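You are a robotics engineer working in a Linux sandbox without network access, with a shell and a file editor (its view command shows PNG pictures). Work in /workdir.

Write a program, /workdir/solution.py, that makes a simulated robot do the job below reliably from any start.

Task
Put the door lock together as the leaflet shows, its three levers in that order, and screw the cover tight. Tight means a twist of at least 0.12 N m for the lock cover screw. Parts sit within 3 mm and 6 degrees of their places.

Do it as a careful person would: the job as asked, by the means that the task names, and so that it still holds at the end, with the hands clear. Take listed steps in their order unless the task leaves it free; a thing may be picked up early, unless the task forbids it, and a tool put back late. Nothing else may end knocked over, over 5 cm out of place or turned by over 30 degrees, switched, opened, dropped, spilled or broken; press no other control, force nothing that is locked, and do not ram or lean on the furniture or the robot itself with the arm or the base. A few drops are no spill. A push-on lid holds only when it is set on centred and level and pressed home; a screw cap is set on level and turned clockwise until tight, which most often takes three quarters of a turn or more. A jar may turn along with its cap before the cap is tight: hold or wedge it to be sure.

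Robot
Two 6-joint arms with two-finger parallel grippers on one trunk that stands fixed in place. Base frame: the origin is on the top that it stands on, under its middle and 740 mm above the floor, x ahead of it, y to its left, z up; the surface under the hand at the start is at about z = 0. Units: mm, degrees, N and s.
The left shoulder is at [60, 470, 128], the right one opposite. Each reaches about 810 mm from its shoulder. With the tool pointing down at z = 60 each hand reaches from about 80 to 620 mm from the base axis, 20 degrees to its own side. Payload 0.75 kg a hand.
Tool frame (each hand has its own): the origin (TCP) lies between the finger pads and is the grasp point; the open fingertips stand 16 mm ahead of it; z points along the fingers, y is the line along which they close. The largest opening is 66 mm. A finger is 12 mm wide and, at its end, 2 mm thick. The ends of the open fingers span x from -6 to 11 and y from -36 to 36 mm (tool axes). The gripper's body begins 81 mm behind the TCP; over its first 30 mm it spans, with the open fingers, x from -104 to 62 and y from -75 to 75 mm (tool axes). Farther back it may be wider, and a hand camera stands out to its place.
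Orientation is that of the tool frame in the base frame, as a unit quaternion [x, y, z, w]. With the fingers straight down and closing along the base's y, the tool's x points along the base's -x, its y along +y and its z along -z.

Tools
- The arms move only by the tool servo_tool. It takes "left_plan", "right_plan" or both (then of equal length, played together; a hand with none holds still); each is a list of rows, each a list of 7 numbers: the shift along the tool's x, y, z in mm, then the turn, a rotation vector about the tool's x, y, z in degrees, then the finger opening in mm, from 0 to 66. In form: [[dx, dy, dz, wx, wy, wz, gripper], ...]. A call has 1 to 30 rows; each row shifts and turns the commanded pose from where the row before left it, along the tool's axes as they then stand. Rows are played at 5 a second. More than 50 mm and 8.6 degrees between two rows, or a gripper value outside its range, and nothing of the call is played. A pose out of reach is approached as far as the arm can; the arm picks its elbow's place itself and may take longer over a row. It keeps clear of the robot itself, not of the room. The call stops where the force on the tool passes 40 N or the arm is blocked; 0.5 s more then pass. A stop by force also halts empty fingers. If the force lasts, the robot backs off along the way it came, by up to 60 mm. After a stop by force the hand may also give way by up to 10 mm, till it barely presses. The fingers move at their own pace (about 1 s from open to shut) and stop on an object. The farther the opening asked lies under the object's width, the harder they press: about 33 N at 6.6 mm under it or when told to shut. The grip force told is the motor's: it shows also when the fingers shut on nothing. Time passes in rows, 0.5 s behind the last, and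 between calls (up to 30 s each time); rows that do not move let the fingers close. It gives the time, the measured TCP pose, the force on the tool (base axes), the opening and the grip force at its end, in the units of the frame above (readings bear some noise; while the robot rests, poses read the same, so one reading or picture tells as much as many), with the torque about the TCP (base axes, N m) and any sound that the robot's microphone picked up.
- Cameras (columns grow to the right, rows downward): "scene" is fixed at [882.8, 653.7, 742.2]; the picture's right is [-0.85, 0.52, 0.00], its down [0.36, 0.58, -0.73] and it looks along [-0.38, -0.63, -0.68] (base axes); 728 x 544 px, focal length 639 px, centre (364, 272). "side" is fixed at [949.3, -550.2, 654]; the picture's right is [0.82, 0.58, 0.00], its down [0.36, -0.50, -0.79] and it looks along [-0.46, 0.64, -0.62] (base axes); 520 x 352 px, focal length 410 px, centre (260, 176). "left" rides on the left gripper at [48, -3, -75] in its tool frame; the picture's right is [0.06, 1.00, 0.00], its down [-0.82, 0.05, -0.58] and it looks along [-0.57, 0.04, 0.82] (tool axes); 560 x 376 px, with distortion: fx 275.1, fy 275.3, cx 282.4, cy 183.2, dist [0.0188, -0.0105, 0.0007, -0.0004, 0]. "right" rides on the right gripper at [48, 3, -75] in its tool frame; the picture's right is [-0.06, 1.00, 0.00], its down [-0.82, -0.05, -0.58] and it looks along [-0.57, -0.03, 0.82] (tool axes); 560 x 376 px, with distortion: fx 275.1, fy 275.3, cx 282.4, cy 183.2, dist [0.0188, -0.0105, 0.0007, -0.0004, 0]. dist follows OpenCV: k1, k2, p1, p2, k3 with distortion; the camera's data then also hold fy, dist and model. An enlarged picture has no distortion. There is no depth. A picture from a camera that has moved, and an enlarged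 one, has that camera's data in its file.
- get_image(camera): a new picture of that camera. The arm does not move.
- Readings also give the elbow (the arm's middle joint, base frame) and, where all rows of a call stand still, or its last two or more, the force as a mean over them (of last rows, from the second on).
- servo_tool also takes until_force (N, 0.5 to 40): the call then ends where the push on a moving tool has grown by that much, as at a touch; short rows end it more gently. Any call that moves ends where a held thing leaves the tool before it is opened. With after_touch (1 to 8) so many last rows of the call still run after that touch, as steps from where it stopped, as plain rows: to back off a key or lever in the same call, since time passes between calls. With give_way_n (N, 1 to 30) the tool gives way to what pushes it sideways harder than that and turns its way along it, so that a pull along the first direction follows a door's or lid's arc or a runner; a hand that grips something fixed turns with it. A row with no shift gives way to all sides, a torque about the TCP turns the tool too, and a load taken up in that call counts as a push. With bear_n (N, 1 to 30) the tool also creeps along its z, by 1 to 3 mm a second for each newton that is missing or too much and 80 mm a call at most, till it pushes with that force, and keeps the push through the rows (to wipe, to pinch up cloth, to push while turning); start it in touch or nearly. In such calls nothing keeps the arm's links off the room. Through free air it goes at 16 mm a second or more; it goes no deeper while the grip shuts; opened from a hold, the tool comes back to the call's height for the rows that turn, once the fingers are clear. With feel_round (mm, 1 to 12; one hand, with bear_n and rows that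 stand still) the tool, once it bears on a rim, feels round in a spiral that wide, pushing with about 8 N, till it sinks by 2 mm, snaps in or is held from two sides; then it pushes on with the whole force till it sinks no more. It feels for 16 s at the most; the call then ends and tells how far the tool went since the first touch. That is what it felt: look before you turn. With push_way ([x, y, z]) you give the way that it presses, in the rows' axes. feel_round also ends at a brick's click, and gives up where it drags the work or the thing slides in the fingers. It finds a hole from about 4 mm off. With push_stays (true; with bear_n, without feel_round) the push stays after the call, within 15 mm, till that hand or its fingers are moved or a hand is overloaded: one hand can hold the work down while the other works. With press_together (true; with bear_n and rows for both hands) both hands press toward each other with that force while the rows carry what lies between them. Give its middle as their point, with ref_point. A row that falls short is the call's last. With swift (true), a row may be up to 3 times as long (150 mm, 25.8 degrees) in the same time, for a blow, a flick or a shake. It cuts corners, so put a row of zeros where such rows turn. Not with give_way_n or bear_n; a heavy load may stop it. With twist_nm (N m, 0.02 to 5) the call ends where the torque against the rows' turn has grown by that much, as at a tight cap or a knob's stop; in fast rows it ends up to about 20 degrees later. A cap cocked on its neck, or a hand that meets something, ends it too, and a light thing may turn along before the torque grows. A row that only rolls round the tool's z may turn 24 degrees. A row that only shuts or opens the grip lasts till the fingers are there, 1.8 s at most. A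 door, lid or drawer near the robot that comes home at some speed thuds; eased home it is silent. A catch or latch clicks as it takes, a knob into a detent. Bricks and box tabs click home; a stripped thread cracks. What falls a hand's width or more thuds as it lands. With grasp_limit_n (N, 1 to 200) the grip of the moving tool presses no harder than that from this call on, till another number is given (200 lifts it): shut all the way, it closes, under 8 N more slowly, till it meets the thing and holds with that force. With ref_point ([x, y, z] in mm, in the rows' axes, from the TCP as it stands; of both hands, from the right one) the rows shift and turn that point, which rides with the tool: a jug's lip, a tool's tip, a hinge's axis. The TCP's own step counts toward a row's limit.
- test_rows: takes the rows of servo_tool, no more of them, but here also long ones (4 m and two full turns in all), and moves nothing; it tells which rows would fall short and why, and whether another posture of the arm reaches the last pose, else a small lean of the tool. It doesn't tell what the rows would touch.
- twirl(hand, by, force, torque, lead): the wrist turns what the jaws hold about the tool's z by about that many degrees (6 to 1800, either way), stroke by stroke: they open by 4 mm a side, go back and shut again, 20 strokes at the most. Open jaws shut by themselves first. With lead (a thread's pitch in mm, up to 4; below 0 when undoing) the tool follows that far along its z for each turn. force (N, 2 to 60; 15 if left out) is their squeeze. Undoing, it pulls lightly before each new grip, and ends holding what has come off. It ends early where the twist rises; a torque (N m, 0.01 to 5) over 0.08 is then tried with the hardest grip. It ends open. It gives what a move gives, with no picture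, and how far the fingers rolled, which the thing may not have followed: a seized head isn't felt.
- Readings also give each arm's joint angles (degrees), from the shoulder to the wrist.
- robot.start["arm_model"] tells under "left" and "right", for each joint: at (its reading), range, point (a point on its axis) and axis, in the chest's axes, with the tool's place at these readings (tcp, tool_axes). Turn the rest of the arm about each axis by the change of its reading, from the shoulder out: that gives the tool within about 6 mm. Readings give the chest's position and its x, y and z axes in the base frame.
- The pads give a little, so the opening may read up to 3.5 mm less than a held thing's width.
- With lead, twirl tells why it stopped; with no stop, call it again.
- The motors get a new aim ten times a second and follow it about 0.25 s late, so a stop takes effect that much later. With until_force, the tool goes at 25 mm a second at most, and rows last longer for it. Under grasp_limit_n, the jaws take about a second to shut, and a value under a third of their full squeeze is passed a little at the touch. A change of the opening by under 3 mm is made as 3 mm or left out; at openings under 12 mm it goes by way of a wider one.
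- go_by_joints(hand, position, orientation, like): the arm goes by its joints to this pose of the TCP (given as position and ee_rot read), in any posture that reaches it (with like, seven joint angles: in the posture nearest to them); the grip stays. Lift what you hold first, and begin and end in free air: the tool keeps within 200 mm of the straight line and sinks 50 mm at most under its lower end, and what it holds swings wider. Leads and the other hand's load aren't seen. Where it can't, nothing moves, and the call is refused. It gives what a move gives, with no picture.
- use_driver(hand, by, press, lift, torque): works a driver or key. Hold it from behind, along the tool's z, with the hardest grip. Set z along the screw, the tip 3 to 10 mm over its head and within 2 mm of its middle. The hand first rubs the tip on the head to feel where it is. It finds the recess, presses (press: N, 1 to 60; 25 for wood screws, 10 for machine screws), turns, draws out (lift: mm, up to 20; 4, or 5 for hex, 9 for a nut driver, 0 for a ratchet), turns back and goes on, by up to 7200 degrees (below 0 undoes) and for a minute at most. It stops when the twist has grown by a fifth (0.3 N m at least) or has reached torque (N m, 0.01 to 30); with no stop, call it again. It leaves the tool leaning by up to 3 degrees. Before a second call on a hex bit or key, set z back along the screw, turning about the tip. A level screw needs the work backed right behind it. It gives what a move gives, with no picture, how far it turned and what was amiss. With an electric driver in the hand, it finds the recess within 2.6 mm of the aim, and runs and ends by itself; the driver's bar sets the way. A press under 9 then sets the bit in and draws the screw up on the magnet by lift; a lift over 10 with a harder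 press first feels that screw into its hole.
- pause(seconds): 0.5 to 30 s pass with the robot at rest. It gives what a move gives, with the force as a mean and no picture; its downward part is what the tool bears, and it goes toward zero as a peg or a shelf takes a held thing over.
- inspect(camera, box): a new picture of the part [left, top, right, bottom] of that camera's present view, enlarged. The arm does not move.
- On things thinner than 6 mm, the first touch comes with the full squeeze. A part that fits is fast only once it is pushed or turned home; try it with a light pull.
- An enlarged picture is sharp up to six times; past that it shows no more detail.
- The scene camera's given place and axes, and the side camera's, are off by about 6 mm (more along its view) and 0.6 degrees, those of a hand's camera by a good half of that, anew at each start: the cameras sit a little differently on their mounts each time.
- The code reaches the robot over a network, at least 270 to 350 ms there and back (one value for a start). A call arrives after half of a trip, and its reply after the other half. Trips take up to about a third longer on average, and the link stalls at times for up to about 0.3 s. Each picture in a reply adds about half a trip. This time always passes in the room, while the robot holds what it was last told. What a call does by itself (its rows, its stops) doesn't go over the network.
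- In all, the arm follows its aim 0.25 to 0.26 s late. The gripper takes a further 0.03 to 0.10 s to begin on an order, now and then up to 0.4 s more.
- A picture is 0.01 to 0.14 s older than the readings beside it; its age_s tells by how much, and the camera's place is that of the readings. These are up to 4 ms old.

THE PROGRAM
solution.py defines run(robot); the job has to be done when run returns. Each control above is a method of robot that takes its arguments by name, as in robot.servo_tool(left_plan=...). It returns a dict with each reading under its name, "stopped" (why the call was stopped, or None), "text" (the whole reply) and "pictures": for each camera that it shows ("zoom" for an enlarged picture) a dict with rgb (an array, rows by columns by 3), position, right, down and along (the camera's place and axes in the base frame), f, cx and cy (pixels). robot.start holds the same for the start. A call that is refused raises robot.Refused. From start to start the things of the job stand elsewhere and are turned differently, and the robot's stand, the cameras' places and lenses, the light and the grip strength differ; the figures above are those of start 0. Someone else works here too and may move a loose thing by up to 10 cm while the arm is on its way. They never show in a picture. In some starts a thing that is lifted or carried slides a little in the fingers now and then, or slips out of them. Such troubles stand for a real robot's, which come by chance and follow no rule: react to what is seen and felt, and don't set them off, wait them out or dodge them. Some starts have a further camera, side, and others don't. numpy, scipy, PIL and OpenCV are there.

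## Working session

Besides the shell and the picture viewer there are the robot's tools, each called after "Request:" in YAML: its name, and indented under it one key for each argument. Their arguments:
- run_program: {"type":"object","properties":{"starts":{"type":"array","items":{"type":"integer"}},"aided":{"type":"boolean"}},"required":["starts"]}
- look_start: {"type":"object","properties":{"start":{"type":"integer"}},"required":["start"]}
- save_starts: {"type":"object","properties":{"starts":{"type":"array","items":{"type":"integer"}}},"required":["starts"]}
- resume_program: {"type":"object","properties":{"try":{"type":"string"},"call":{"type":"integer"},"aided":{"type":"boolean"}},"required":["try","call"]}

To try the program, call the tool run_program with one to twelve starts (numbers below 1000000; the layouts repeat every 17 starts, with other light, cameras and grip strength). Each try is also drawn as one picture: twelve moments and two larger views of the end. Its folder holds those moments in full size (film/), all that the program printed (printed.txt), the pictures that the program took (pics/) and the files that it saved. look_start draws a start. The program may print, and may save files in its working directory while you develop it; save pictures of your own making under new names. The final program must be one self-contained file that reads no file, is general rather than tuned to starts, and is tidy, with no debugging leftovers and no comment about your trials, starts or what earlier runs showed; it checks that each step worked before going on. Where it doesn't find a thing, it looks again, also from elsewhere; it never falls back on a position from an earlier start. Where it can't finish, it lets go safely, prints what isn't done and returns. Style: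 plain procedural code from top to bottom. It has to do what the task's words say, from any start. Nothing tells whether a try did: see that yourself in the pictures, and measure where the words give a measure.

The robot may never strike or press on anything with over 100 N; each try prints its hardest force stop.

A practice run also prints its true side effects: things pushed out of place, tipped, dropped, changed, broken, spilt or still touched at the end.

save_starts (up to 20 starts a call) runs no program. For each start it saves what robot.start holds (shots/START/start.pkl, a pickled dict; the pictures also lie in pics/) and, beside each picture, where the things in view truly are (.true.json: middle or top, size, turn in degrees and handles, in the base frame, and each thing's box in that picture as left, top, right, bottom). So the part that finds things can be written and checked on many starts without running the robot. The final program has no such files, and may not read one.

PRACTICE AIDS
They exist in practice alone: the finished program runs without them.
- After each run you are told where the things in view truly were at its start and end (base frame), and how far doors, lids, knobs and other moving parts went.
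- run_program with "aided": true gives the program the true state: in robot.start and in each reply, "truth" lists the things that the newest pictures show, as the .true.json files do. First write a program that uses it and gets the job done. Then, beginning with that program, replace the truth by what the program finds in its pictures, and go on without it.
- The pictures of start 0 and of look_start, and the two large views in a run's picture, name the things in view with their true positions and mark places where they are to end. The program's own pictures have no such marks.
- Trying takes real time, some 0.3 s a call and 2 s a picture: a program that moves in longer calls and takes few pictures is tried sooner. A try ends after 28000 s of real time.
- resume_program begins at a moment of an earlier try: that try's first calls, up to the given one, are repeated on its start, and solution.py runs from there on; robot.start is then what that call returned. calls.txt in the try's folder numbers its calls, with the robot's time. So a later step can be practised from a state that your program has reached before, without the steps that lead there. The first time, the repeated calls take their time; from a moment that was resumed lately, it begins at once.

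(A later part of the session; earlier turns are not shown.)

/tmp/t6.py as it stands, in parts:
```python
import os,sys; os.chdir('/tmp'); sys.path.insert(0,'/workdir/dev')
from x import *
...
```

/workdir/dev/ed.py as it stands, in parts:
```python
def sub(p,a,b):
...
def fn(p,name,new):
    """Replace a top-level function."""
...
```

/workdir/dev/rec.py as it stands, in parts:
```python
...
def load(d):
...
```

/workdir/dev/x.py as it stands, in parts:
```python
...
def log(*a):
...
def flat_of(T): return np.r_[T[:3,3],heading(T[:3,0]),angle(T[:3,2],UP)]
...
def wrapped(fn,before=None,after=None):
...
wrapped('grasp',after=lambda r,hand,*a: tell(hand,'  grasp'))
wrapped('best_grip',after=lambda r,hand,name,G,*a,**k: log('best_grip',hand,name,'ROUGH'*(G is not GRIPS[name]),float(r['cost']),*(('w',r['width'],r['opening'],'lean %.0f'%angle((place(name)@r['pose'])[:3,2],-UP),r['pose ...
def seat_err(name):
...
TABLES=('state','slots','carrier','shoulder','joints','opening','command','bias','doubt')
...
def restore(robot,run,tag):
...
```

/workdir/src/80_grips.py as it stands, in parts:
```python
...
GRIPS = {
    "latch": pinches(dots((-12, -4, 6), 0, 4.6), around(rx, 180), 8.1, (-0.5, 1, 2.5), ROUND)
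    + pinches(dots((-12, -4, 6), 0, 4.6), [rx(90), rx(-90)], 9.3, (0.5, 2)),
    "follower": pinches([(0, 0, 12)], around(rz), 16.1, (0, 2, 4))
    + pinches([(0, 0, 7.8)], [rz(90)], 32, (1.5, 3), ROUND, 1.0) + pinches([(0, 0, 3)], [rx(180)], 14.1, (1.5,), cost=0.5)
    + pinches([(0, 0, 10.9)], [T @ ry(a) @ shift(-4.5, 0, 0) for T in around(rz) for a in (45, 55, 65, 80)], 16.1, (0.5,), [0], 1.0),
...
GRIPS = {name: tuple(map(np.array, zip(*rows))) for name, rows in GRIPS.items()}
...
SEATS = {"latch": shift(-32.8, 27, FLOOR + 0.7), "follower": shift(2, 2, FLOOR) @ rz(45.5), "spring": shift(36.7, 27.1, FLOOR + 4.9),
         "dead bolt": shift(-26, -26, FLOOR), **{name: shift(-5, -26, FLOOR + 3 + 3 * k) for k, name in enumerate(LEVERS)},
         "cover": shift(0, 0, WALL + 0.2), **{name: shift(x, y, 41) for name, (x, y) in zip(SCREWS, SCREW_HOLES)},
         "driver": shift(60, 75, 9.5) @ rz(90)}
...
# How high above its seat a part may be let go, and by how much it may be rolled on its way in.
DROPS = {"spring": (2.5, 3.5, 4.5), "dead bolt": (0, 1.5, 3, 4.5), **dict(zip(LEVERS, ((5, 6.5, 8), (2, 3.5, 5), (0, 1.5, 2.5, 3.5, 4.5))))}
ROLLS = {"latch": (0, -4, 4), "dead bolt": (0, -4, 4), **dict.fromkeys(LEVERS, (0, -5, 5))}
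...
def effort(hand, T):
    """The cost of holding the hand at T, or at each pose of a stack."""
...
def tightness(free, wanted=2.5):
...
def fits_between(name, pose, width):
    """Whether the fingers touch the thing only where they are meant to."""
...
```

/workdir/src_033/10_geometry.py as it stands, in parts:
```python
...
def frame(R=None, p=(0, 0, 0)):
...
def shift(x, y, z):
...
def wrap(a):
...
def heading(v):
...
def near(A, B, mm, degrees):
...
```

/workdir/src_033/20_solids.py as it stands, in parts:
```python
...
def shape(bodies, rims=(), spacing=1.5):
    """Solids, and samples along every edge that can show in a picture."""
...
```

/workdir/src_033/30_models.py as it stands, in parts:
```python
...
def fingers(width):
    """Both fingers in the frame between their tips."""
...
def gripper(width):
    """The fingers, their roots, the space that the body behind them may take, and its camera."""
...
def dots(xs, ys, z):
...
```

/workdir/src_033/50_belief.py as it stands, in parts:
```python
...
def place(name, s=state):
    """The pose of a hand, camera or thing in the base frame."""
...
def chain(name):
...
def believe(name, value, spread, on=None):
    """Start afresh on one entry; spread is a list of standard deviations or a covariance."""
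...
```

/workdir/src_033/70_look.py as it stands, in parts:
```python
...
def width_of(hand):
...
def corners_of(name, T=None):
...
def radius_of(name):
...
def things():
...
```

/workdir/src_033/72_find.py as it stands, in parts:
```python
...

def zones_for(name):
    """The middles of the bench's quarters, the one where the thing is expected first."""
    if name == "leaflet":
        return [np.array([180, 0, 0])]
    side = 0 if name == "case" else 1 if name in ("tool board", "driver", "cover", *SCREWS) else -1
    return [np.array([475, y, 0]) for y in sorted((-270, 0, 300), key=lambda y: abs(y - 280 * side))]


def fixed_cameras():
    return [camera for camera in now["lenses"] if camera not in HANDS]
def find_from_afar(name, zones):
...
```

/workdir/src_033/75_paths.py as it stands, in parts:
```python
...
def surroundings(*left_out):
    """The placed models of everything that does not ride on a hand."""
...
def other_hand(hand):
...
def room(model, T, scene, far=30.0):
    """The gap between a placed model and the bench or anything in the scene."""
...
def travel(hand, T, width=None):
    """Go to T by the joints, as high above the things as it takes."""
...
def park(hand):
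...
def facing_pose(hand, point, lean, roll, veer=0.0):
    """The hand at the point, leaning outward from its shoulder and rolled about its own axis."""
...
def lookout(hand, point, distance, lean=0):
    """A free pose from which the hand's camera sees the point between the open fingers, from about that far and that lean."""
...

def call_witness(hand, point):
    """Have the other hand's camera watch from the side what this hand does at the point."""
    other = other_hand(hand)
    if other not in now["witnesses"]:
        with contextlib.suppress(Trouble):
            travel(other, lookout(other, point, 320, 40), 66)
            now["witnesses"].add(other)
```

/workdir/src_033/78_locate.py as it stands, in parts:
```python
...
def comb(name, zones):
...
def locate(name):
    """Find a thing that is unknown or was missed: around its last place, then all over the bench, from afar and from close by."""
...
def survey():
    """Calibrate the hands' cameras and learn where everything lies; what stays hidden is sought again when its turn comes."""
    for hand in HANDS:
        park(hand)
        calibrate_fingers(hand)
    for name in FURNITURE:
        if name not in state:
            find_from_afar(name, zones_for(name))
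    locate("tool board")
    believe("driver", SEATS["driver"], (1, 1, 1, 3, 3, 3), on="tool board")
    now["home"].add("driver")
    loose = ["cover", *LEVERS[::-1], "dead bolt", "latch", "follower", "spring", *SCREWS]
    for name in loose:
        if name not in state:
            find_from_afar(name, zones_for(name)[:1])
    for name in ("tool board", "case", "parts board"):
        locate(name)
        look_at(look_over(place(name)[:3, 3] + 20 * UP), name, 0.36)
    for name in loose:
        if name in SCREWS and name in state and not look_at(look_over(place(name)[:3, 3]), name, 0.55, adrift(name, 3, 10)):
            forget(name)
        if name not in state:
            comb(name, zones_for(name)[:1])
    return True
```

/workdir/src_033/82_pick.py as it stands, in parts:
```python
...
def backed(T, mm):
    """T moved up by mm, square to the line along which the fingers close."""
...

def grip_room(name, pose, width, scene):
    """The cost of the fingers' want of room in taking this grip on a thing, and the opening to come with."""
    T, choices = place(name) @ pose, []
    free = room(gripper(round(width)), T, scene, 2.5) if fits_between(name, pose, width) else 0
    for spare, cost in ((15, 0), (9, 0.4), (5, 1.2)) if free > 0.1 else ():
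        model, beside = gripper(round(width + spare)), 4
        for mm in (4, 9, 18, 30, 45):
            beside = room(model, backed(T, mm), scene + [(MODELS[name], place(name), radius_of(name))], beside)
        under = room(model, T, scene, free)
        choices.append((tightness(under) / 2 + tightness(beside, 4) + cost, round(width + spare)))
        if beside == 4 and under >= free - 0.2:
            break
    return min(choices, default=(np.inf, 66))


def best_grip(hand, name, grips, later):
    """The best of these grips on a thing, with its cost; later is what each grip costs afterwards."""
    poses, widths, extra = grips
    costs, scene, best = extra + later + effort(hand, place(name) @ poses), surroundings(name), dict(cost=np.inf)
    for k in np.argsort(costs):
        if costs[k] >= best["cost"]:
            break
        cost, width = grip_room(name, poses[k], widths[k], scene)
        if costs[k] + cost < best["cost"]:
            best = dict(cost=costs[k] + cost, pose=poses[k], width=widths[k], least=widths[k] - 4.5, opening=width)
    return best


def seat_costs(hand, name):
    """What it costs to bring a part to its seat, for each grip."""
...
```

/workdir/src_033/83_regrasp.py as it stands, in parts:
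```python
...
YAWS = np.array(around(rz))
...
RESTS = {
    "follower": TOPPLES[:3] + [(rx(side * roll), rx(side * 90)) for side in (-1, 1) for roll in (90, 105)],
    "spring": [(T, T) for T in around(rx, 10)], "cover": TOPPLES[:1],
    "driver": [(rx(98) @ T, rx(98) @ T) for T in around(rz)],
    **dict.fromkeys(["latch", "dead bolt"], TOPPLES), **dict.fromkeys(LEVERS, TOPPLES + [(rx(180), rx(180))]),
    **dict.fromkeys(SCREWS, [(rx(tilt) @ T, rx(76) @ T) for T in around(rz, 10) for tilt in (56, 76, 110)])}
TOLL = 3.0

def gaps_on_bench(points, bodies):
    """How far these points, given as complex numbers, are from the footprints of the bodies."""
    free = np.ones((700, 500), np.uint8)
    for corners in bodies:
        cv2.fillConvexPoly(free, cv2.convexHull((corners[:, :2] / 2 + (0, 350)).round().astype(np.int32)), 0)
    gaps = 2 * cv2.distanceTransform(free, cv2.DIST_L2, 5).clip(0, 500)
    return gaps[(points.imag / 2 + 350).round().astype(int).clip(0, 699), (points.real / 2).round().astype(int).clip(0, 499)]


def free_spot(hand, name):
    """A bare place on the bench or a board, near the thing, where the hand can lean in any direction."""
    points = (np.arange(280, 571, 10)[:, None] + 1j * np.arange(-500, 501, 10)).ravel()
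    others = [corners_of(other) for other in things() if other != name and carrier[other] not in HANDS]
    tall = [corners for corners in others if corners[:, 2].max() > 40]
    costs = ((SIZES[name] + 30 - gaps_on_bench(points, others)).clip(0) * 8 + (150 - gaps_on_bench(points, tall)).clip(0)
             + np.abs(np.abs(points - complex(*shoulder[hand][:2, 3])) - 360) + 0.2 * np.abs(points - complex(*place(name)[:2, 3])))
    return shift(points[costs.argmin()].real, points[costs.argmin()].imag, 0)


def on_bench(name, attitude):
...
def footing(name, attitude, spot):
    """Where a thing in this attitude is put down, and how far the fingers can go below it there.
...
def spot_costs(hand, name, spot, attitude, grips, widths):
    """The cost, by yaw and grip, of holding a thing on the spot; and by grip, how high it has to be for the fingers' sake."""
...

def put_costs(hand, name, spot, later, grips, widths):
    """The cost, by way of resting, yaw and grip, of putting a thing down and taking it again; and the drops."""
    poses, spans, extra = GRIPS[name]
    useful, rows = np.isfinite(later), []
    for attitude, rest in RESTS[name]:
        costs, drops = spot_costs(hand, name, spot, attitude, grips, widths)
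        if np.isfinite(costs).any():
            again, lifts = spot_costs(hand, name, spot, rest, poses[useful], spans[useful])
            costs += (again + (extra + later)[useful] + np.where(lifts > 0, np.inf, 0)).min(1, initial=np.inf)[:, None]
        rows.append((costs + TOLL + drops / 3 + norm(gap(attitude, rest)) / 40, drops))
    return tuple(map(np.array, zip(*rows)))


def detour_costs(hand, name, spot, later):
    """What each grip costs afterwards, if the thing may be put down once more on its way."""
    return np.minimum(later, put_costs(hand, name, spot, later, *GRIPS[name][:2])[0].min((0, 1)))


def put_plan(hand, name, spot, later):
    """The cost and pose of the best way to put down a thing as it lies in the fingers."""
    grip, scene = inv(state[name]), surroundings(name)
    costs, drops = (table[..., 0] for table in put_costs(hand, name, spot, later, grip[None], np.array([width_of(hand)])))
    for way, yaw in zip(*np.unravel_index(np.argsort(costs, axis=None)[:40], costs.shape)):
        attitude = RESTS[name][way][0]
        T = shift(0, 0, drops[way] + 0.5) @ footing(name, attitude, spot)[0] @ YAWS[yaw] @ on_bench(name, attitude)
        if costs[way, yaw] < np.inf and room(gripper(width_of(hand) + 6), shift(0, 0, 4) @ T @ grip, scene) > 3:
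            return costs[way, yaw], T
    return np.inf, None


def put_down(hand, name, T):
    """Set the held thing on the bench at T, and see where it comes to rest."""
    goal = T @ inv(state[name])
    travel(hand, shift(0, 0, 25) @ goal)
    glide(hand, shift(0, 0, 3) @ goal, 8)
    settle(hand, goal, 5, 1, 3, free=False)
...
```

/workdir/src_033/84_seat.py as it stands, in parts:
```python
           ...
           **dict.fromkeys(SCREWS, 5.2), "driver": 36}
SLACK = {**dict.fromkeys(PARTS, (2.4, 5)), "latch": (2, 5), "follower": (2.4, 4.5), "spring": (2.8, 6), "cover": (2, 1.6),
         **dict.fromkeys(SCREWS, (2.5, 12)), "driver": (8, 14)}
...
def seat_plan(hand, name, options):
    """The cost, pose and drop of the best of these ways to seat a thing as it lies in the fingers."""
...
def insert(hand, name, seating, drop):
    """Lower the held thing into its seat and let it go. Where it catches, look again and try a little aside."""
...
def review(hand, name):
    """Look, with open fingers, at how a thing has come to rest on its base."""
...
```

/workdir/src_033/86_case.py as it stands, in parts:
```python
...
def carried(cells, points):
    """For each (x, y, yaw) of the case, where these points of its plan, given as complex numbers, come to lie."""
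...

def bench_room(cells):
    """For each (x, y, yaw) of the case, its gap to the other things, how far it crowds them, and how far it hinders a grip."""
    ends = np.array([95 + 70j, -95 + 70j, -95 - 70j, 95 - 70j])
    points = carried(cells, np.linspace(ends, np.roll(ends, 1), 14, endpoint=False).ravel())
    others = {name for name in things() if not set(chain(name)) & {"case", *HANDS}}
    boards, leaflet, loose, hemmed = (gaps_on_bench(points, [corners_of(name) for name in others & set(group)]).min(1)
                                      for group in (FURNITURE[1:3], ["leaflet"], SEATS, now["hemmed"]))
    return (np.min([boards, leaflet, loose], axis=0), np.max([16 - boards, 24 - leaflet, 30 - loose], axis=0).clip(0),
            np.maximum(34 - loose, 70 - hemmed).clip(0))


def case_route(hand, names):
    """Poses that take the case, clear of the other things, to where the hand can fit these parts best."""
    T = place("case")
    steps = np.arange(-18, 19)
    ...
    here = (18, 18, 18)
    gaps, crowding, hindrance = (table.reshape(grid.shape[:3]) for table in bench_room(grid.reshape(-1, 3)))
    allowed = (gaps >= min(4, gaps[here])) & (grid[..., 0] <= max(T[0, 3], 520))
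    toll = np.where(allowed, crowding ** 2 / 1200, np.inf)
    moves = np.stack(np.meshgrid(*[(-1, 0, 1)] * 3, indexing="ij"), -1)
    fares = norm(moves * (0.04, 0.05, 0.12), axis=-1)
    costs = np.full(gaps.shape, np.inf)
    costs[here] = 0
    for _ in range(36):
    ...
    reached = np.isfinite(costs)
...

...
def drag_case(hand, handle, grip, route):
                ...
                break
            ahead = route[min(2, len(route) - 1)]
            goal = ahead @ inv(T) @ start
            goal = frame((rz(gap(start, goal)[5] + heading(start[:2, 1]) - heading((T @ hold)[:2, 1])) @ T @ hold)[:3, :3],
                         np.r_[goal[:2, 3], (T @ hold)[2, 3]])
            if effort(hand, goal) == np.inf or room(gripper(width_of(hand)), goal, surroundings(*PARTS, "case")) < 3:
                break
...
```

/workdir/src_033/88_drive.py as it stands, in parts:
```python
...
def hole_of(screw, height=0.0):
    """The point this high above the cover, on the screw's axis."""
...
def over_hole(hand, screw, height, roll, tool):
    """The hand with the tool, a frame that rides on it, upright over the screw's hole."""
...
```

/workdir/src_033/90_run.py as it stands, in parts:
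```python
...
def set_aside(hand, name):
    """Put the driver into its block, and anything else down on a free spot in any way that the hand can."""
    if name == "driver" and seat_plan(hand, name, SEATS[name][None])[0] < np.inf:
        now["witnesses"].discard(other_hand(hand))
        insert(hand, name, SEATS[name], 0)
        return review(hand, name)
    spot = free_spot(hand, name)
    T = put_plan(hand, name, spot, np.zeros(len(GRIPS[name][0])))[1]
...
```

```bash
cd /workdir; cat > /tmp/e5.py <<'EOF'
import sys; sys.path.insert(0,'/workdir/dev')
from ed import *
# 1: signed gaps, limits by group
fn('src/83_regrasp.py','gaps_on_bench','''
def gaps_on_bench(points, bodies):
    """How far these points, given as complex numbers, are from the footprints of the bodies; below zero within them."""
    free = np.ones((900, 500), np.uint8)
    for corners in bodies:
        cv2.fillConvexPoly(free, cv2.convexHull((corners[:, :2] / 2 + (0, 450)).round().astype(np.int32)), 0)
    outer, inner = (2 * cv2.distanceTransform(mask, cv2.DIST_L2, 5).clip(0, 500) for mask in (free, 1 - free))
    return (outer - inner)[(points.imag / 2 + 450).round().astype(int).clip(0, 899), (points.real / 2).round().astype(int).clip(0, 499)]
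''')
fn('src/86_case.py','bench_room','''
def bench_room(cells):
    """For each (x, y, yaw) of the case, its gaps to each board, the leaflet, the loose things and those that it hems in."""
    ends = np.array([95 + 70j, -95 + 70j, -95 - 70j, 95 - 70j])
    points = carried(cells, np.linspace(ends, np.roll(ends, 1), 14, endpoint=False).ravel())
    others = {name for name in things() if not set(chain(name)) & {"case", *HANDS}}
    groups = [[name] for name in FURNITURE[1:]] + [SEATS, now["hemmed"]]
    return np.column_stack([gaps_on_bench(points, [corners_of(name) for name in others & set(group)]).min(1) for group in groups])
''')
sub('src/86_case.py','''    gaps, crowding, hindrance = (table.reshape(grid.shape[:3]) for table in bench_room(grid.reshape(-1, 3)))
    allowed = (gaps >= min(4, gaps[here])) & (grid[..., 0] <= max(T[0, 3], 520))
''','''    gaps = bench_room(grid.reshape(-1, 3)).reshape(*grid.shape[:3], -1)
    crowding, hindrance = ((wanted - gaps).max(-1).clip(0) for wanted in ((18, 18, 32, 30, 0), (0, 0, 0, 34, 70)))
    allowed = (gaps >= np.minimum((6, 6, 18, 6, 6), gaps[here])).all(-1) & (grid[..., 0] <= max(T[0, 3], 520))
''')
sub('src/86_case.py','costs = np.full(gaps.shape, np.inf)','costs = np.full(toll.shape, np.inf)')
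# 2: spots and verified put-downs
sub('src/83_regrasp.py','''    points = (np.arange(280, 571, 10)[:, None] + 1j * np.arange(-500, 501, 10)).ravel()
''','''    ends, beyond = [place(board)[1, 3] for board in FURNITURE[1:3] if board in state], 255 - SIZES[name] / 2
    points = (np.arange(280, 571, 10)[:, None] + 1j * np.arange(min(ends) - beyond, max(ends) + beyond, 10)).ravel()
''')
fn('src/83_regrasp.py','put_costs','''
def put_costs(hand, name, spot, later, grips, widths):
    """By way of resting: the cost of putting a thing down, by yaw and grip; of taking it again, by yaw; and the drops."""
    poses, spans, extra = GRIPS[name]
    useful, rows = np.isfinite(later), []
    for attitude, rest in RESTS[name]:
        (costs, drops), again = spot_costs(hand, name, spot, attitude, grips, widths), np.zeros((len(YAWS), 1))
        if np.isfinite(costs).any():
            again, lifts = spot_costs(hand, name, spot, rest, poses[useful], spans[useful])
            again = (again + (extra + later)[useful] + np.where(lifts > 0, np.inf, 0)).min(1, initial=np.inf, keepdims=True)
        rows.append((costs + TOLL + drops / 3 + norm(gap(attitude, rest)) / 40, again, drops))
    return tuple(map(np.array, zip(*rows)))
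''')
fn('src/83_regrasp.py','detour_costs','''
def detour_costs(hand, name, spot, later):
    """What each grip costs afterwards, if the thing may be put down once more on its way."""
    costs, again, _ = put_costs(hand, name, spot, later, *GRIPS[name][:2])
    return np.minimum(later, (costs + again).min((0, 1)))
''')
fn('src/83_regrasp.py','put_plan','''
def put_plan(hand, name, spot, later):
    """The cost and pose of the best way to put down a thing as it lies in the fingers."""
    grip, scene, best, tried = inv(state[name]), surroundings(name), (np.inf, None), {}
    costs, again, drops = (table[..., 0] for table in put_costs(hand, name, spot, later, grip[None], np.array([width_of(hand)])))
    for way, yaw in zip(*np.unravel_index(np.argsort(costs + again, axis=None)[:150], costs.shape)):
        if costs[way, yaw] + again[way, yaw] >= best[0] - 0.7:
            break
        base = footing(name, RESTS[name][way][0], spot)[0] @ YAWS[yaw]
        T, rest = shift(0, 0, drops[way] + 0.5) @ base @ on_bench(name, RESTS[name][way][0]), base @ on_bench(name, RESTS[name][way][1])
        if room(gripper(width_of(hand) + 6), shift(0, 0, 4) @ T @ grip, scene) > 3:
            key = tuple(rest[:3, 2 if name in SCREWS else slice(4)].round(2).flat)
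            if key not in tried:
                tried[key] = best_grip(hand, name, GRIPS[name], later, shift(0, 0, 0.3) @ rest)["cost"]
            best = min(best, (costs[way, yaw] + tried[key], T), key=lambda item: item[0])
    return best
''')
fn('src/82_pick.py','grip_room','''
def grip_room(name, at, pose, width, scene):
    """The cost of the fingers' want of room in taking this grip on a thing that lies at a pose, and the opening to come with."""
    T, choices = at @ pose, []
    free = room(gripper(round(width)), T, scene, 2.5) if fits_between(name, pose, width) else 0
    for spare, cost in ((15, 0), (9, 0.4), (5, 1.2)) if free > 0.1 else ():
        model, beside = gripper(round(width + spare)), 4
        for mm in (4, 9, 18, 30, 45):
            beside = room(model, backed(T, mm), scene + [(MODELS[name], at, radius_of(name))], beside)
        under = room(model, T, scene, free)
        choices.append((tightness(under) / 2 + tightness(beside, 4) + cost, round(width + spare)))
        if beside == 4 and under >= free - 0.2:
            break
    return min(choices, default=(np.inf, 66))
''')
fn('src/82_pick.py','best_grip','''
def best_grip(hand, name, grips, later, at=None):
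    """The best of these grips on a thing, as it lies or were it at a pose, with its cost; later is what each costs afterwards."""
    (poses, widths, extra), at = grips, place(name) if at is None else at
    costs, scene, best = extra + later + effort(hand, at @ poses), surroundings(name), dict(cost=np.inf)
    for k in np.argsort(costs):
        if costs[k] >= best["cost"]:
            break
        cost, width = grip_room(name, at, poses[k], widths[k], scene)
        if costs[k] + cost < best["cost"]:
            best = dict(cost=costs[k] + cost, pose=poses[k], width=widths[k], least=widths[k] - 4.5, opening=width)
    return best
''')
# 3
sub('src/80_grips.py','(0, 1.5, 2.5, 3.5, 4.5))))}','(2, 3, 4))))}')
# 7
sub('src/84_seat.py','"follower": (2.4, 4.5)','"follower": (2.4, 3.2)')
sub('dev/x.py',"wrapped('best_grip',after=lambda r,hand,name,G,*a,**k: log(","wrapped('best_grip',after=lambda r,hand,name,G,*a,**k: len(a)<2 and log(")
EOF
python /tmp/e5.py; cat /tmp/t3.py; echo ----; cat /tmp/t6.py; echo; dev/w.sh 034_start183 1000 3000 | grep -e '!!' -e DRIVE -e DRAG -e '====' | cut -c1-170 | head -20
```

```text
import sys; sys.path.insert(0,'/workdir/dev')
import x; from x import *
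import load as L
x.log=lambda *a: print(*[np.round(v,2) if isinstance(v,(float,np.ndarray)) else v for v in a])
class R: pass
def chainplan(name,T,hand='right'):
    believe(name,T,(1,1,1,1,1,1)); now['home'].discard(name)
    for it in range(6):
        print('##',name,flat_of(place(name)).round(1)); t=time.time()
        spot=free_spot(hand,name); g,later=choose_grip(hand,name,spot)
        if g['cost']==np.inf: return
        believe(name,inv(g['pose']),(1,1,1,1,1,1),on=hand); now['reading'][hand+'_gripper_width']=g['width']-1.5
        c=seat_plan(hand,name,seatings(name))[0]
        d,P=put_plan(hand,name,spot,later) if c>TOLL else (np.inf,None)
        print('   t %.1f'%(time.time()-t))
        if not d<c: return
        tilt=P[2,2]
        best=min(RESTS[name],key=lambda ar: angle(ar[0][2,:3],P[2,:3]))
        yaw=(P@inv(best[0]))[:3,:3]; mid=apply(P,MIDDLES[name])
        believe(name,shift(mid[0],mid[1],footing(name,best[1],spot)[0][2,3])@frame(yaw)@on_bench(name,best[1]),(1,1,1,1,1,1))
restore(R(),'029_start7','7')
for yaw in (0,60,134):
    chainplan('copper lever',shift(410,-430,0)@rz(yaw)@on_bench('copper lever',rx(180)))
----
import os,sys; os.chdir('/tmp'); sys.path.insert(0,'/workdir/dev')
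from x import *
import glob
for d in sorted(glob.glob('/workdir/runs/%s*'%sys.argv[1])):
    a,b,n=pickle.load(open(d+'/cp_1.pkl','rb'))
    name,k,r,t=pickle.load(open(d+'/log.pkl','rb'))
    tr={t['name']:t for t in r['truth']}
    L=tr.get('lock leaflet')
    print(d[-8:],'believed',flat_of(b['state']['leaflet'])[[0,1,3]] if 'leaflet' in b['state'] else None,'true',L and (L['centre'][:2],L['yaw'],L['size']),
      [l[:90] for l in open(d+'/log.txt') if 'search leaflet' in l and 0])

1251 ==== 11 tightening the screws real 2045
1315 DRIVE first screw twist 0.3 [(9, 1, 1.4, -0.4, 3.7), (-3, -2, 1.5, -0, 3.4), (-4, -1, -0.8, 0.9, 3.9), (-3, 1, 0.3, -0, -0.7)
1315 !! drive the left hand has no room to turn the second screw
1315 !! tighten_screws the left hand has no room to turn the second screw
1471 !! recover the driver does not go down into its seat
1584 !! look_at_seat the tool board is not where it was
1584 !! recover the tool board is not where it was
1588 !! look_at_seat the tool board is not where it was
1588 !! recover the tool board is not where it was
1592 !! look_at_seat the tool board is not where it was
1592 !! recover the tool board is not where it was
1596 !! look_at_seat the tool board is not where it was
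1596 !! recover the tool board is not where it was
1600 !! look_at_seat the tool board is not where it was
1600 !! recover the tool board is not where it was
1604 !! look_at_seat the tool board is not where it was
1604 !! recover the tool board is not where it was
1608 !! look_at_seat the tool board is not where it was
1608 !! recover the tool board is not where it was
1612 !! look_at_seat the tool board is not where it was
```

```bash
cd /workdir; cat > /tmp/z.py <<'EOF'
import json,glob,numpy as np
for s in range(17):
    T={}
    for f in glob.glob('/workdir/shots/%d/pics/*.true.json'%s):
        d=json.load(open(f)); d=d if isinstance(d,list) else d.get('things',d)
        for t in d: T[(t['name'],round(t['centre'][0]/8),round(t['centre'][1]/8))]=t
    g=lambda n:[t for k,t in T.items() if k[0]==n][0]
    pb,tb=g('lock parts board'),g('lock cover board')
    out=[]
    for k,t in T.items():
        if 'board' in k[0] or 'leaflet' in k[0] or 'case' in k[0]: continue
        c=np.array(t['centre'][:2])
        if all(np.abs(c-b['centre'][:2]).max()>140 or t['centre'][2]<9 for b in (pb,tb)): out.append((k[0][:14],c.round().tolist()))
    print(s,'pb',np.round(pb['centre'][:2]),'tb',np.round(tb['centre'][:2]),'case',np.round(g('rim lock case')['centre'][:2]),out)
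EOF
python /tmp/z.py
```

```text
0 pb [ 470. -220.] tb [461. 299.] case [482.  22.] [('latch bolt', [326.0, -237.0]), ('lock cover scr', [458.0, 172.0])]
1 pb [ 478. -271.] tb [478. 242.] case [441. -27.] [('latch spring', [434.0, -394.0])]
2 pb [ 474. -224.] tb [465. 310.] case [457.  37.] [('latch bolt', [331.0, -230.0]), ('lock cover scr', [397.0, 199.0])]
3 pb [ 455. -259.] tb [482. 279.] case [505.  41.] []
4 pb [ 437. -289.] tb [492. 267.] case [498.  -6.] [('latch bolt', [287.0, -359.0]), ('spindle follow', [504.0, -170.0])]Traceback (most recent call last):
  File "/tmp/z.py", line 8, in <module>
    pb,tb=g('lock parts board'),g('lock cover board')
          ~^^^^^^^^^^^^^^^^^^^^
  File "/tmp/z.py", line 7, in <lambda>
    g=lambda n:[t for k,t in T.items() if k[0]==n][0]
               ~~~~~~~~~~~~~~~~~~~~~~~~~~~~~~~~~~~^^^
IndexError: list index out of range
```

```bash
cd /workdir; sed -i "s/\]\[0\]$/][0] if any(k[0]==n for k in T) else dict(centre=[0,0,0])/" /tmp/z.py; python /tmp/z.py | cut -c1-260
```

```text
0 pb [ 470. -220.] tb [461. 299.] case [482.  22.] [('latch bolt', [326.0, -237.0]), ('lock cover scr', [458.0, 172.0])]
1 pb [ 478. -271.] tb [478. 242.] case [441. -27.] [('latch spring', [434.0, -394.0])]
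2 pb [ 474. -224.] tb [465. 310.] case [457.  37.] [('latch bolt', [331.0, -230.0]), ('lock cover scr', [397.0, 199.0])]
3 pb [ 455. -259.] tb [482. 279.] case [505.  41.] []
4 pb [ 437. -289.] tb [492. 267.] case [498.  -6.] [('latch bolt', [287.0, -359.0]), ('spindle follow', [504.0, -170.0])]
5 pb [0 0] tb [491. 361.] case [403. 101.] [('latch bolt', [344.0, -125.0]), ('latch spring', [540.0, -108.0]), ('spindle follow', [507.0, -167.0]), ('dead bolt', [435.0, -206.0]), ('brass lock lev', [543.0, -241.0]), ('blued lock lev', [498.0, -245.0]), ('cop
6 pb [0 0] tb [477. 287.] case [508.  24.] [('latch bolt', [329.0, -244.0]), ('latch spring', [539.0, -228.0]), ('spindle follow', [528.0, -152.0]), ('dead bolt', [401.0, -149.0]), ('brass lock lev', [522.0, -293.0]), ('blued lock lev', [479.0, -280.0]), ('cop
7 pb [ 459. -223.] tb [476. 258.] case [528.  20.] [('dead bolt', [432.0, -342.0])]
8 pb [ 500. -204.] tb [481. 358.] case [475.  86.] [('latch bolt', [254.0, -174.0])]
9 pb [ 481. -296.] tb [485. 260.] case [436.  15.] [('latch bolt', [322.0, -321.0])]
10 pb [ 461. -245.] tb [471. 312.] case [509.  35.] [('latch bolt', [308.0, -267.0])]
11 pb [0 0] tb [455. 284.] case [422.  34.] [('latch bolt', [379.0, -313.0]), ('latch spring', [610.0, -134.0]), ('spindle follow', [466.0, -146.0]), ('dead bolt', [606.0, -189.0]), ('brass lock lev', [535.0, -270.0]), ('blued lock lev', [490.0, -268.0]), ('co
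12 pb [0 0] tb [468. 271.] case [423.  36.] [('latch bolt', [372.0, -265.0]), ('latch spring', [578.0, -179.0]), ('spindle follow', [514.0, -122.0]), ('dead bolt', [574.0, -129.0]), ('brass lock lev', [560.0, -290.0]), ('blued lock lev', [515.0, -289.0]), ('co
13 pb [0 0] tb [453. 303.] case [520.  28.] [('latch bolt', [352.0, -331.0]), ('latch spring', [545.0, -221.0]), ('spindle follow', [634.0, -249.0]), ('dead bolt', [387.0, -247.0]), ('brass lock lev', [518.0, -303.0]), ('blued lock lev', [474.0, -296.0]), ('co
14 pb [0 0] tb [475. 373.] case [506.  77.] [('latch bolt', [357.0, -243.0]), ('latch spring', [589.0, -177.0]), ('spindle follow', [472.0, -178.0]), ('dead bolt', [377.0, -82.0]), ('brass lock lev', [514.0, -251.0]), ('blued lock lev', [469.0, -245.0]), ('cop
15 pb [ 469. -259.] tb [479. 298.] case [499.  16.] [('latch bolt', [242.0, -247.0])]
16 pb [ 478. -240.] tb [501. 300.] case [440.  33.] [('latch bolt', [329.0, -243.0]), ('lock cover scr', [548.0, 195.0])]
```

```bash
cd /workdir; cat > /tmp/e6.py <<'EOF'
import sys; sys.path.insert(0,'/workdir/dev')
from ed import *
fn('src/83_regrasp.py','put_plan','''
def put_plan(hand, name, spot, later):
    """The cost and pose of the best way to put down a thing as it lies in the fingers."""
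    grip, scene, best = inv(state[name]), surroundings(name), (np.inf, None)
    costs, again, drops = (table[..., 0] for table in put_costs(hand, name, spot, later, grip[None], np.array([width_of(hand)])))
    totals = costs + again
    for yaw in np.argsort(totals.min(0)):
        for way in np.argsort(totals[:, yaw])[:4]:
            T, rest = (footing(name, attitude, spot)[0] @ YAWS[yaw] @ on_bench(name, attitude) for attitude in RESTS[name][way])
            T = shift(0, 0, drops[way] + 0.5) @ T
            if totals[way, yaw] < best[0] - 0.7 and room(gripper(width_of(hand) + 6), shift(0, 0, 4) @ T @ grip, scene) > 3:
                cost = costs[way, yaw] + best_grip(hand, name, GRIPS[name], later, shift(0, 0, 0.3) @ rest)["cost"]
                best = min(best, (cost, T), key=lambda item: item[0])
                break
    return best
''')
fn('src/75_paths.py','call_witness','''
def call_witness(hand, point):
    """Have the other hand's camera watch from the side what this hand does at the point."""
    other = other_hand(hand)
    try:
        T = lookout(other, point, 320, 40)
    except Trouble:
        return park(other)
    if not near(tip(other), T, 25, 10):
        travel(other, T, 66)
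    now["witnesses"].add(other)
''')
fn('src/72_find.py','zones_for','''
def zones_for(name):
    """The middles of the bench's parts, beginning where the thing is expected."""
    if name == "leaflet":
        return [np.array([180, 0, 0])]
    side = 0 if name == "case" else 1 if name in ("tool board", "driver", "cover", *SCREWS) else -1
    zones = np.vstack([dots(475, (-540, -270, 0, 300, 580), 0), dots(250, (-340, 380), 0)])
    return sorted(zones, key=lambda zone: norm(zone[:2] - (475, 280 * side)))
''')
sub('src/78_locate.py','find_from_afar(name, zones_for(name)[:1])','find_from_afar(name, zones_for(name)[:2])')
sub('src/78_locate.py','comb(name, zones_for(name)[:1])','comb(name, zones_for(name)[:2])')
sub('src/90_run.py','''    """Put the driver into its block, and anything else down on a free spot in any way that the hand can."""
    if name == "driver" and seat_plan(hand, name, SEATS[name][None])[0] < np.inf:
        now["witnesses"].discard(other_hand(hand))
        insert(hand, name, SEATS[name], 0)
        return review(hand, name)
''','''    """Put the driver into its block if it will go, and anything else down on a free spot in any way that the hand can."""
    if name == "driver" and now["fumbles"].get(name, 0) < 3:
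        now["fumbles"][name] = now["fumbles"].get(name, 0) + 1
        locate("tool board")
        if seat_plan(hand, name, SEATS[name][None])[0] < np.inf:
            now["witnesses"].discard(other_hand(hand))
            insert(hand, name, SEATS[name], 0)
            return review(hand, name)
''')
EOF
python /tmp/e6.py; dev/w.sh 034_start177 590 700 | grep -v -e settle -e search | cut -c1-150 | head -90; python dev/tr.py 034_start177 600 660 case,board | cut -c1-200 | awk 'NR%2==0' | head -40
```

```text
590 #126 case right True 
590 #127 copper lever right True 
590 REVIEW copper lever True [0.2 0.3 1.6 -1.1 0.1 -0.9]
590 ==== 8 fitting the cover real 857
590 best_grip left case 4.1 w 3 18 lean 20 [55.6 -45.5 33.4]
590 best_grip right case 1.8 w 3 12 lean 10 [-58.6 45.5 36]
590 DRAG right case [350.2 -6.1 87.3] -> [370.2 65.8 177.3] 17
608 #128 case right True 
611 #129 case right True 
616 grasp right [302.1 -61.9 36.4] F [1.3 0. 3.4] M [-0 0 -0] w 2.9 32.8 None
618 drag step [37.9 14. 12.2] case [375.3 16.9 99.4] F [-8. -10.9 -1.]
618 #130 case scene True 
621 drag step [35.3 -0.5 12.2] case [396.4 22.8 111.6] F [-7.7 -7.1 1.5]
621 #131 case scene True 
624 drag step [33.5 -2.4 12.1] case [414.2 23.2 123.8] F [-9.2 -3.6 -3.]
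624 #132 case scene True 
627 drag step [22.3 -5 10.8] case [422.3 17.8 134.8] F [1.1 7.1 -2.7]
627 #133 case scene True 
630 drag step [10 -2.3 11.4] case [418.6 12.5 145.7] F [2.8 6.3 -0.6]
630 #134 case scene True 
633 drag step [6.4 3 12.7] case [416.3 12.4 152.8] F [2.6 2.1 -4.2]
633 #135 case scene True 
636 drag step [0.4 1.3 7.5] case [417.2 14 152.3] F [5. 3.4 0.1]
636 #136 case scene True 
638 drag step [-0 1.7 6.8] case [417.2 15.2 152.5] F [8.3 4. -1.2]
638 #137 case scene True 
641 drag step [-6.9 4.8 6.5] case [408.9 18.8 153.9] F [4.8 2.8 -1.4]
641 #138 case scene False share 0.1 len 6473
641 #139 case side False share 0.2 len 2045
641 #140 case right False share 0.1 len 1714
648 #141 case right False share 0.2 len 1967
648 !! drag_case the case is not where it was
648 !! fit_part the case is not where it was
648 LOCATE case [408.9 18.8 0]
660 ENTER #142 case left [383.1 0.6 0.1 179.4 0]
660 best_grip left case 5 w 3 18 lean 20 [71.5 -28.6 36.2]
660 best_grip right case 1.6 w 3 18 lean 10 [28.7 45.5 33.1]
674 DRAG right case [383.1 0.6 179.4] -> [413.1 72.6 -174.5] 6
680 #143 case right True 
683 #144 case right True 
695 grasp right [355.8 -45.2 34.5] F [-2.4 -4.5 -0.5] M [-0.1 -0 0] w 2.9 32.5 None
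697 drag step [10.7 28.8 -1.5] case [396.6 28.2 178] F [-6.4 -12.3 1.8]
697 #145 case scene True 
699 drag step [13.4 15.2 7.8] case [404.1 47.1 -174.4] F [-7. -11.9 1.4]
699 #146 case scene True 
404 618 lock case [377, 18, 25] y99 t0 rel [ 0. -0.] | rts board [459, -223, 9] y85 t0 rel [-250.9  -43.3] | ver board [476, 258, 23] y95 t0 rel [ 221.6 -135.3]
408 624 lock case [415, 24, 25] y123 t0 rel [ 0. -0.] | rts board [459, -223, 9] y85 t0 rel [-231.1   97.6] | ver board [476, 258, 23] y95 t0 rel [ 163.  -178.6]
412 630 lock case [427, 15, 25] y140 t0 rel [ 0. -0.] | rts board [459, -223, 9] y85 t0 rel [-177.5  161.7] | ver board [476, 258, 23] y95 t0 rel [ 118.7 -217.6]
416 636 lock case [427, 17, 25] y145 t0 rel [ 0. -0.] | rts board [459, -223, 9] y85 t0 rel [-163.9  178.2] | ver board [476, 258, 23] y95 t0 rel [  98.1 -225.5]
420 641 lock case [387, 1, 25] y178 t0 rel [ 0. -0.] | rts board [459, -223, 9] y85 t0 rel [-79.8 221.4] | ver board [476, 258, 23] y95 t0 rel [ -80.  -259.9]
428 656 lock case [386, 1, 25] y179 t0 rel [ 0. -0.] | ver board [476, 258, 23] y95 t0 rel [ -85.5 -258.5] | rts board [459, -223, 9] y85 t0 rel [-76.9 222.7]
```

```bash
cd /workdir; python mont.py m1.png 2 600 runs/034_start177/v13{3,4,5,6}.jpg; grep -n -A0 'saw case scene' runs/034_start177/log.txt | awk -F: '$2+0>600 && $2+0<650' | cut -c1-150
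```

```text
470: 618.4   saw case scene step [ 0.71  0.6   0.36 -0.12  0.05 -0.06] surprise 0 support 0.69
473: 621.4   saw case scene step [-0.32  0.1   0.06 -0.16  0.09  0.15] surprise 1 support 0.68
476: 624.4   saw case scene step [ 0.49  0.55  0.73 -0.12 -0.    0.07] surprise 0 support 0.69
479: 627.3   saw case scene step [ 1.93  0.93  1.28 -0.1  -0.08 -0.41] surprise 0 support 0.67
482: 630.3   saw case scene step [ 7.58  2.5   0.72 -0.12 -0.08 -5.62] surprise 2 support 0.67
485: 633.4   saw case scene step [10.22  4.17  0.69 -0.05 -0.09 -8.01] surprise 2 support 0.67
488: 636.1   saw case scene step [ 9.04  3.13  0.71 -0.06 -0.1  -6.71] surprise 3 support 0.67
491: 638.9   saw case scene step [ 7.    2.34  0.59 -0.09 -0.1  -5.07] surprise 2 support 0.66
```

View /workdir/m1.png

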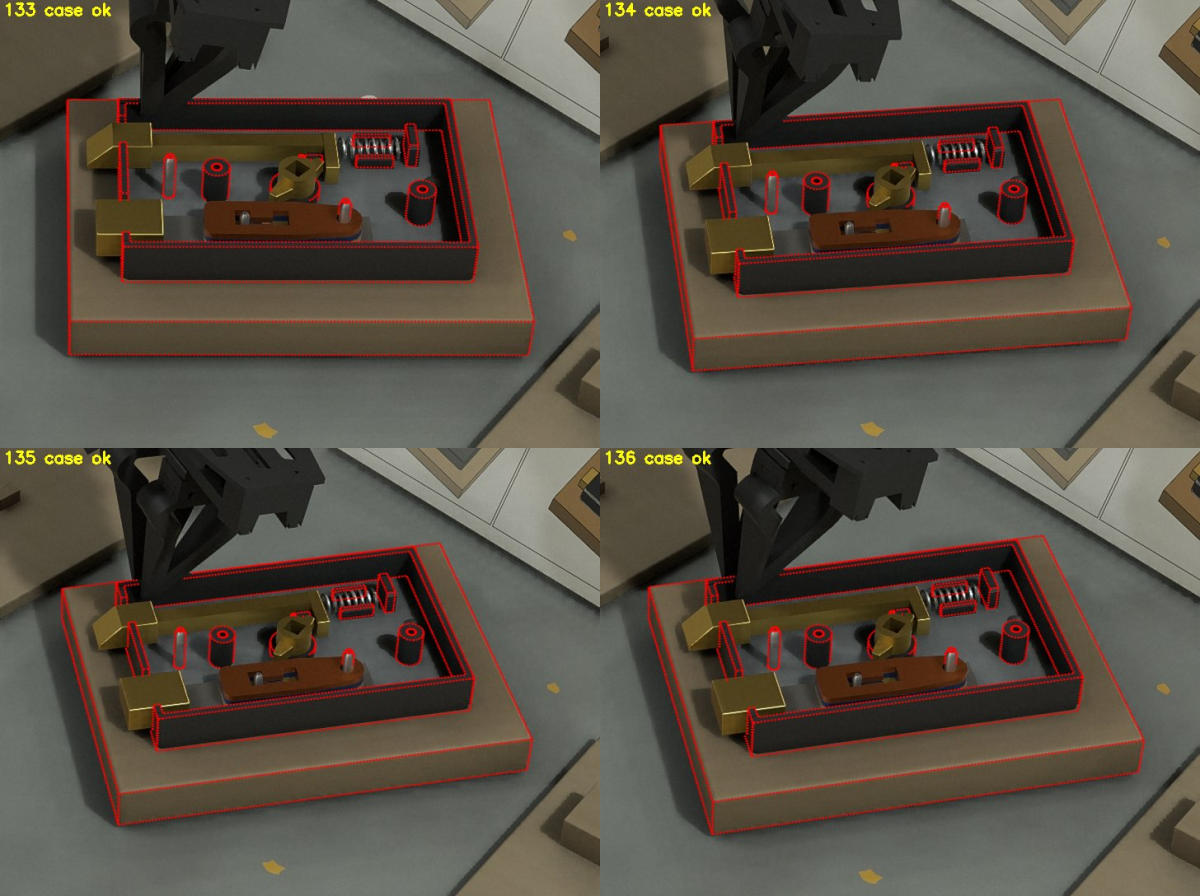

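```bash
cd /workdir; cat > /tmp/e7.py <<'EOF'
import sys; sys.path.insert(0,'/workdir/dev')
from ed import *
sub('src/86_case.py','''            ahead = route[min(2, len(route) - 1)]
            goal = ahead @ inv(T) @ start
            goal = frame((rz(gap(start, goal)[5] + heading(start[:2, 1]) - heading((T @ hold)[:2, 1])) @ T @ hold)[:3, :3],
                         np.r_[goal[:2, 3], (T @ hold)[2, 3]])
''','''            goal = route[min(2 + stuck // 2, len(route) - 1)] @ inv(T) @ start
            twist = wrap(gap(start, goal)[5] + heading(start[:2, 1]) - heading((T @ hold)[:2, 1]))
            goal = frame((rz(np.clip(twist, -18, 18)) @ T @ hold)[:3, :3], np.r_[goal[:2, 3], (T @ hold)[2, 3]])
''')
EOF
python /tmp/e7.py
cat > /tmp/t7.py <<'EOF'
import os,sys; os.chdir('/tmp'); sys.path.insert(0,'/workdir/dev')
import x; from x import *
x.log=lambda *a: None
class R: pass
def gaps(): 
    T=place('case'); return bench_room(np.array([[T[0,3],T[1,3],heading(T[:3,0])]]))[0][:4].round().astype(int).tolist()
def go_to(hand,names):
    r=case_route(hand,names)
    if r: state['case']=r[-1]
    return len(r)
for d in sorted(glob.glob('/workdir/runs/029_start*')+glob.glob('/workdir/runs/034_start*'),key=lambda d:int(d.split('start')[1])%17):
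    if not os.path.exists(d+'/cp_1.pkl'): continue
    for t in TABLES: getattr(x._l,t).clear()
    now.clear(); restore(R(),d.split('/')[-1],'1'); s=int(d.split('start')[1]); out=[gaps()]
    n=go_to('right',PARTS[:7]); n+=go_to('right',PARTS[:7])
    out+=['R',n,flat_of(place('case'))[[0,1,3]].round().astype(int).tolist(),gaps(),'seat %.1f'%max(seat_costs('right',p).min() for p in PARTS[:7])]
    for p in PARTS[:7]:
        if p in state: believe(p,SEATS[p],np.ones(6),on='case')
    n=go_to('left',PARTS[7:]); n+=go_to('left',PARTS[7:])
    def stroke(sc):
        free=[effort('left',over_hole('left',sc,0,r,shift(-2.5,0,0)@DOWN))<np.inf for r in range(155,-156,-10)]
        return 10*max((len(list(g)) for ok,g in itertools.groupby(free) if ok),default=0)
    out+=['L',n,flat_of(place('case'))[[0,1,3]].round().astype(int).tolist(),gaps(),[int(norm(hole_of(sc)[:2]-(60,470))) for sc in SCREWS],
      [round(float(effort('left',facing_pose('left',hole_of(sc,75),0,0))),1) for sc in SCREWS],[stroke(sc) for sc in SCREWS]]
    print(s%17,s,*out,flush=True)
EOF
time python /tmp/t7.py 2>&1 | cut -c1-220
```

```text
0 170 [34, 70, 96, 66] R 9 [388, -40, 180] [10, 146, 26, 50] seat 0.9 L 9 [388, 68, 174] [110, 32, 22, 30] [543, 472] [1.1, 0.0] [320, 320]
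1 171 [28, 43, 70, -2] R 5 [397, -1, 94] [51, 17, 22, 28] seat 0.9 L 16 [417, 35, -176] [111, 7, 18, 40] [583, 522] [inf, 0.1] [30, 240]
2 172 [66, 86, 74, 74] R 5 [417, -23, 2] [18, 154, 32, 60] seat 1.7 L 15 [387, 73, 86] [86, 38, 24, 27] [536, 485] [0.5, 0.0] [320, 320]
3 173 [98, 27, 116, 78] R 9 [445, -67, -5] [10, 170, 68, 23] seat 3.4 L 15 [375, 77, 85] [122, 8, 26, 134] [526, 475] [0.2, 0.0] [320, 320]
4 4 [90, 67, 120, 76] R 10 [393, -56, -1] [56, 130, 32, 37] seat 0.7 L 15 [363, 40, 89] [126, 8, 24, 71] [550, 491] [1.8, 0.0] [320, 320]
4 174 [92, 70, 120, 76] R 10 [393, -57, -2] [58, 134, 34, 30] seat 0.7 L 15 [363, 39, 88] [128, 14, 24, 77] [551, 492] [1.9, 0.0] [320, 320]
5 5 [115, 70, 42, 56] R 16 [372, 55, 93] [50, 112, 30, 36] seat 1.5 L 4 [372, 103, 93] [98, 64, 32, 68] [506, 448] [0.0, 0.0] [320, 320]
6 176 [36, 74, 114, 57] R 17 [385, 30, 90] [18, 58, 24, 29] seat 1.2 L 15 [405, 102, -180] [114, 12, 23, 50] [527, 459] [3.7, 0.3] [320, 320]
7 7 [44, 48, 148, 72] R 21 [365, 3, 86] [18, 39, 30, 60] seat 0.8 L 16 [395, 63, -178] [98, 6, 25, 37] [548, 486] [13.2, 2.6] [320, 320]
7 177 [44, 50, 146, 74] R 18 [373, 10, 88] [20, 38, 38, 52] seat 0.8 L 16 [393, 70, -176] [100, 6, 25, 38] [541, 479] [6.4, 1.1] [320, 320]
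8 8 [110, 96, 68, 71] R 8 [435, -11, 9] [17, 180, 26, 29] seat 2.1 L 14 [415, 157, 9] [188, 14, 28, 37] [451, 518] [0.0, 0.0] [320, 320]
8 178 [104, 94, 63, 68] R 17 [416, 17, 93] [15, 140, 24, 31] seat 1.2 L 11 [426, 149, 87] [142, 12, 40, 34] [505, 465] [0.0, 0.0] [320, 320]
9 9 [118, 59, 60, 105] R 6 [396, -68, 179] [40, 129, 36, 35] seat 0.7 L 12 [396, 76, 167] [177, 8, 20, 82] [545, 468] [1.3, 0.0] [320, 320]
10 10 [57, 59, 102, 95] R 9 [414, -33, 2] [46, 146, 32, 32] seat 1.4 L 12 [414, 111, 8] [186, 10, 22, 98] [484, 547] [3.2, 10.7] [320, 320]
11 11 [31, 38, 51, 45] R 13 [454, -28, -2] [10, 130, 75, 40] seat 7.6 L 16 [374, 68, 88] [78, 10, 21, 44] [533, 478] [0.5, 0.0] [320, 320]
11 181 [31, 38, 42, 42] R 13 [469, -28, -2] [10, 130, 76, 40] seat 11.3 L 16 [389, 68, 88] [78, 10, 20, 20] [542, 488] [1.0, 0.0] [320, 320]
12 12 [92, 56, 50, 67] R 5 [407, -17, 14] [21, 98, 30, 48] seat 1.3 L 13 [367, 55, 86] [80, 14, 24, 85] [540, 485] [0.9, 0.0] [320, 320]
12 182 [92, 56, 54, 69] R 5 [409, -19, 14] [21, 100, 32, 41] seat 1.3 L 12 [369, 53, 86] [80, 16, 28, 86] [542, 487] [1.0, 0.0] [320, 320]
13 13 [62, 50, 122, 44] R 13 [423, -48, -3] [11, 168, 26, 106] seat 1.3 L 15 [403, 60, 81] [96, 44, 18, 30] [554, 510] [2.7, 0.0] [320, 320]
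13 183 [60, 48, 180, 44] R 14 [382, -34, -2] [18, 160, 28, 118] seat 1.0 L 13 [372, 62, 76] [82, 41, 24, 39] [531, 491] [0.4, 0.0] [320, 320]
14 14 [96, 114, 134, 64] R 14 [363, 64, 97] [38, 102, 26, 26] seat 1.6 L 0 [363, 64, 97] [38, 102, 26, 191] [534, 467] [0.5, 0.0] [320, 320]
15 15 [76, 82, 102, 96] R 7 [433, -51, 3] [38, 164, 40, 31] seat 1.2 L 15 [403, 81, 93] [146, 6, 20, 64] [543, 486] [1.3, 0.0] [320, 320]
15 185 [76, 82, 104, 95] R 8 [422, -45, 3] [38, 162, 30, 33] seat 1.2 L 14 [392, 75, 87] [134, 14, 21, 76] [538, 486] [1.4, 0.0] [320, 320]
16 16 [84, 73, 56, 71] R 7 [432, -44, 20] [18, 145, 34, 58] seat 1.2 L 11 [392, 76, 86] [101, 12, 30, 87] [536, 486] [1.2, 0.0] [320, 320]
real	1m41.625s
user	1m30.640s
sys	0m5.020s
```

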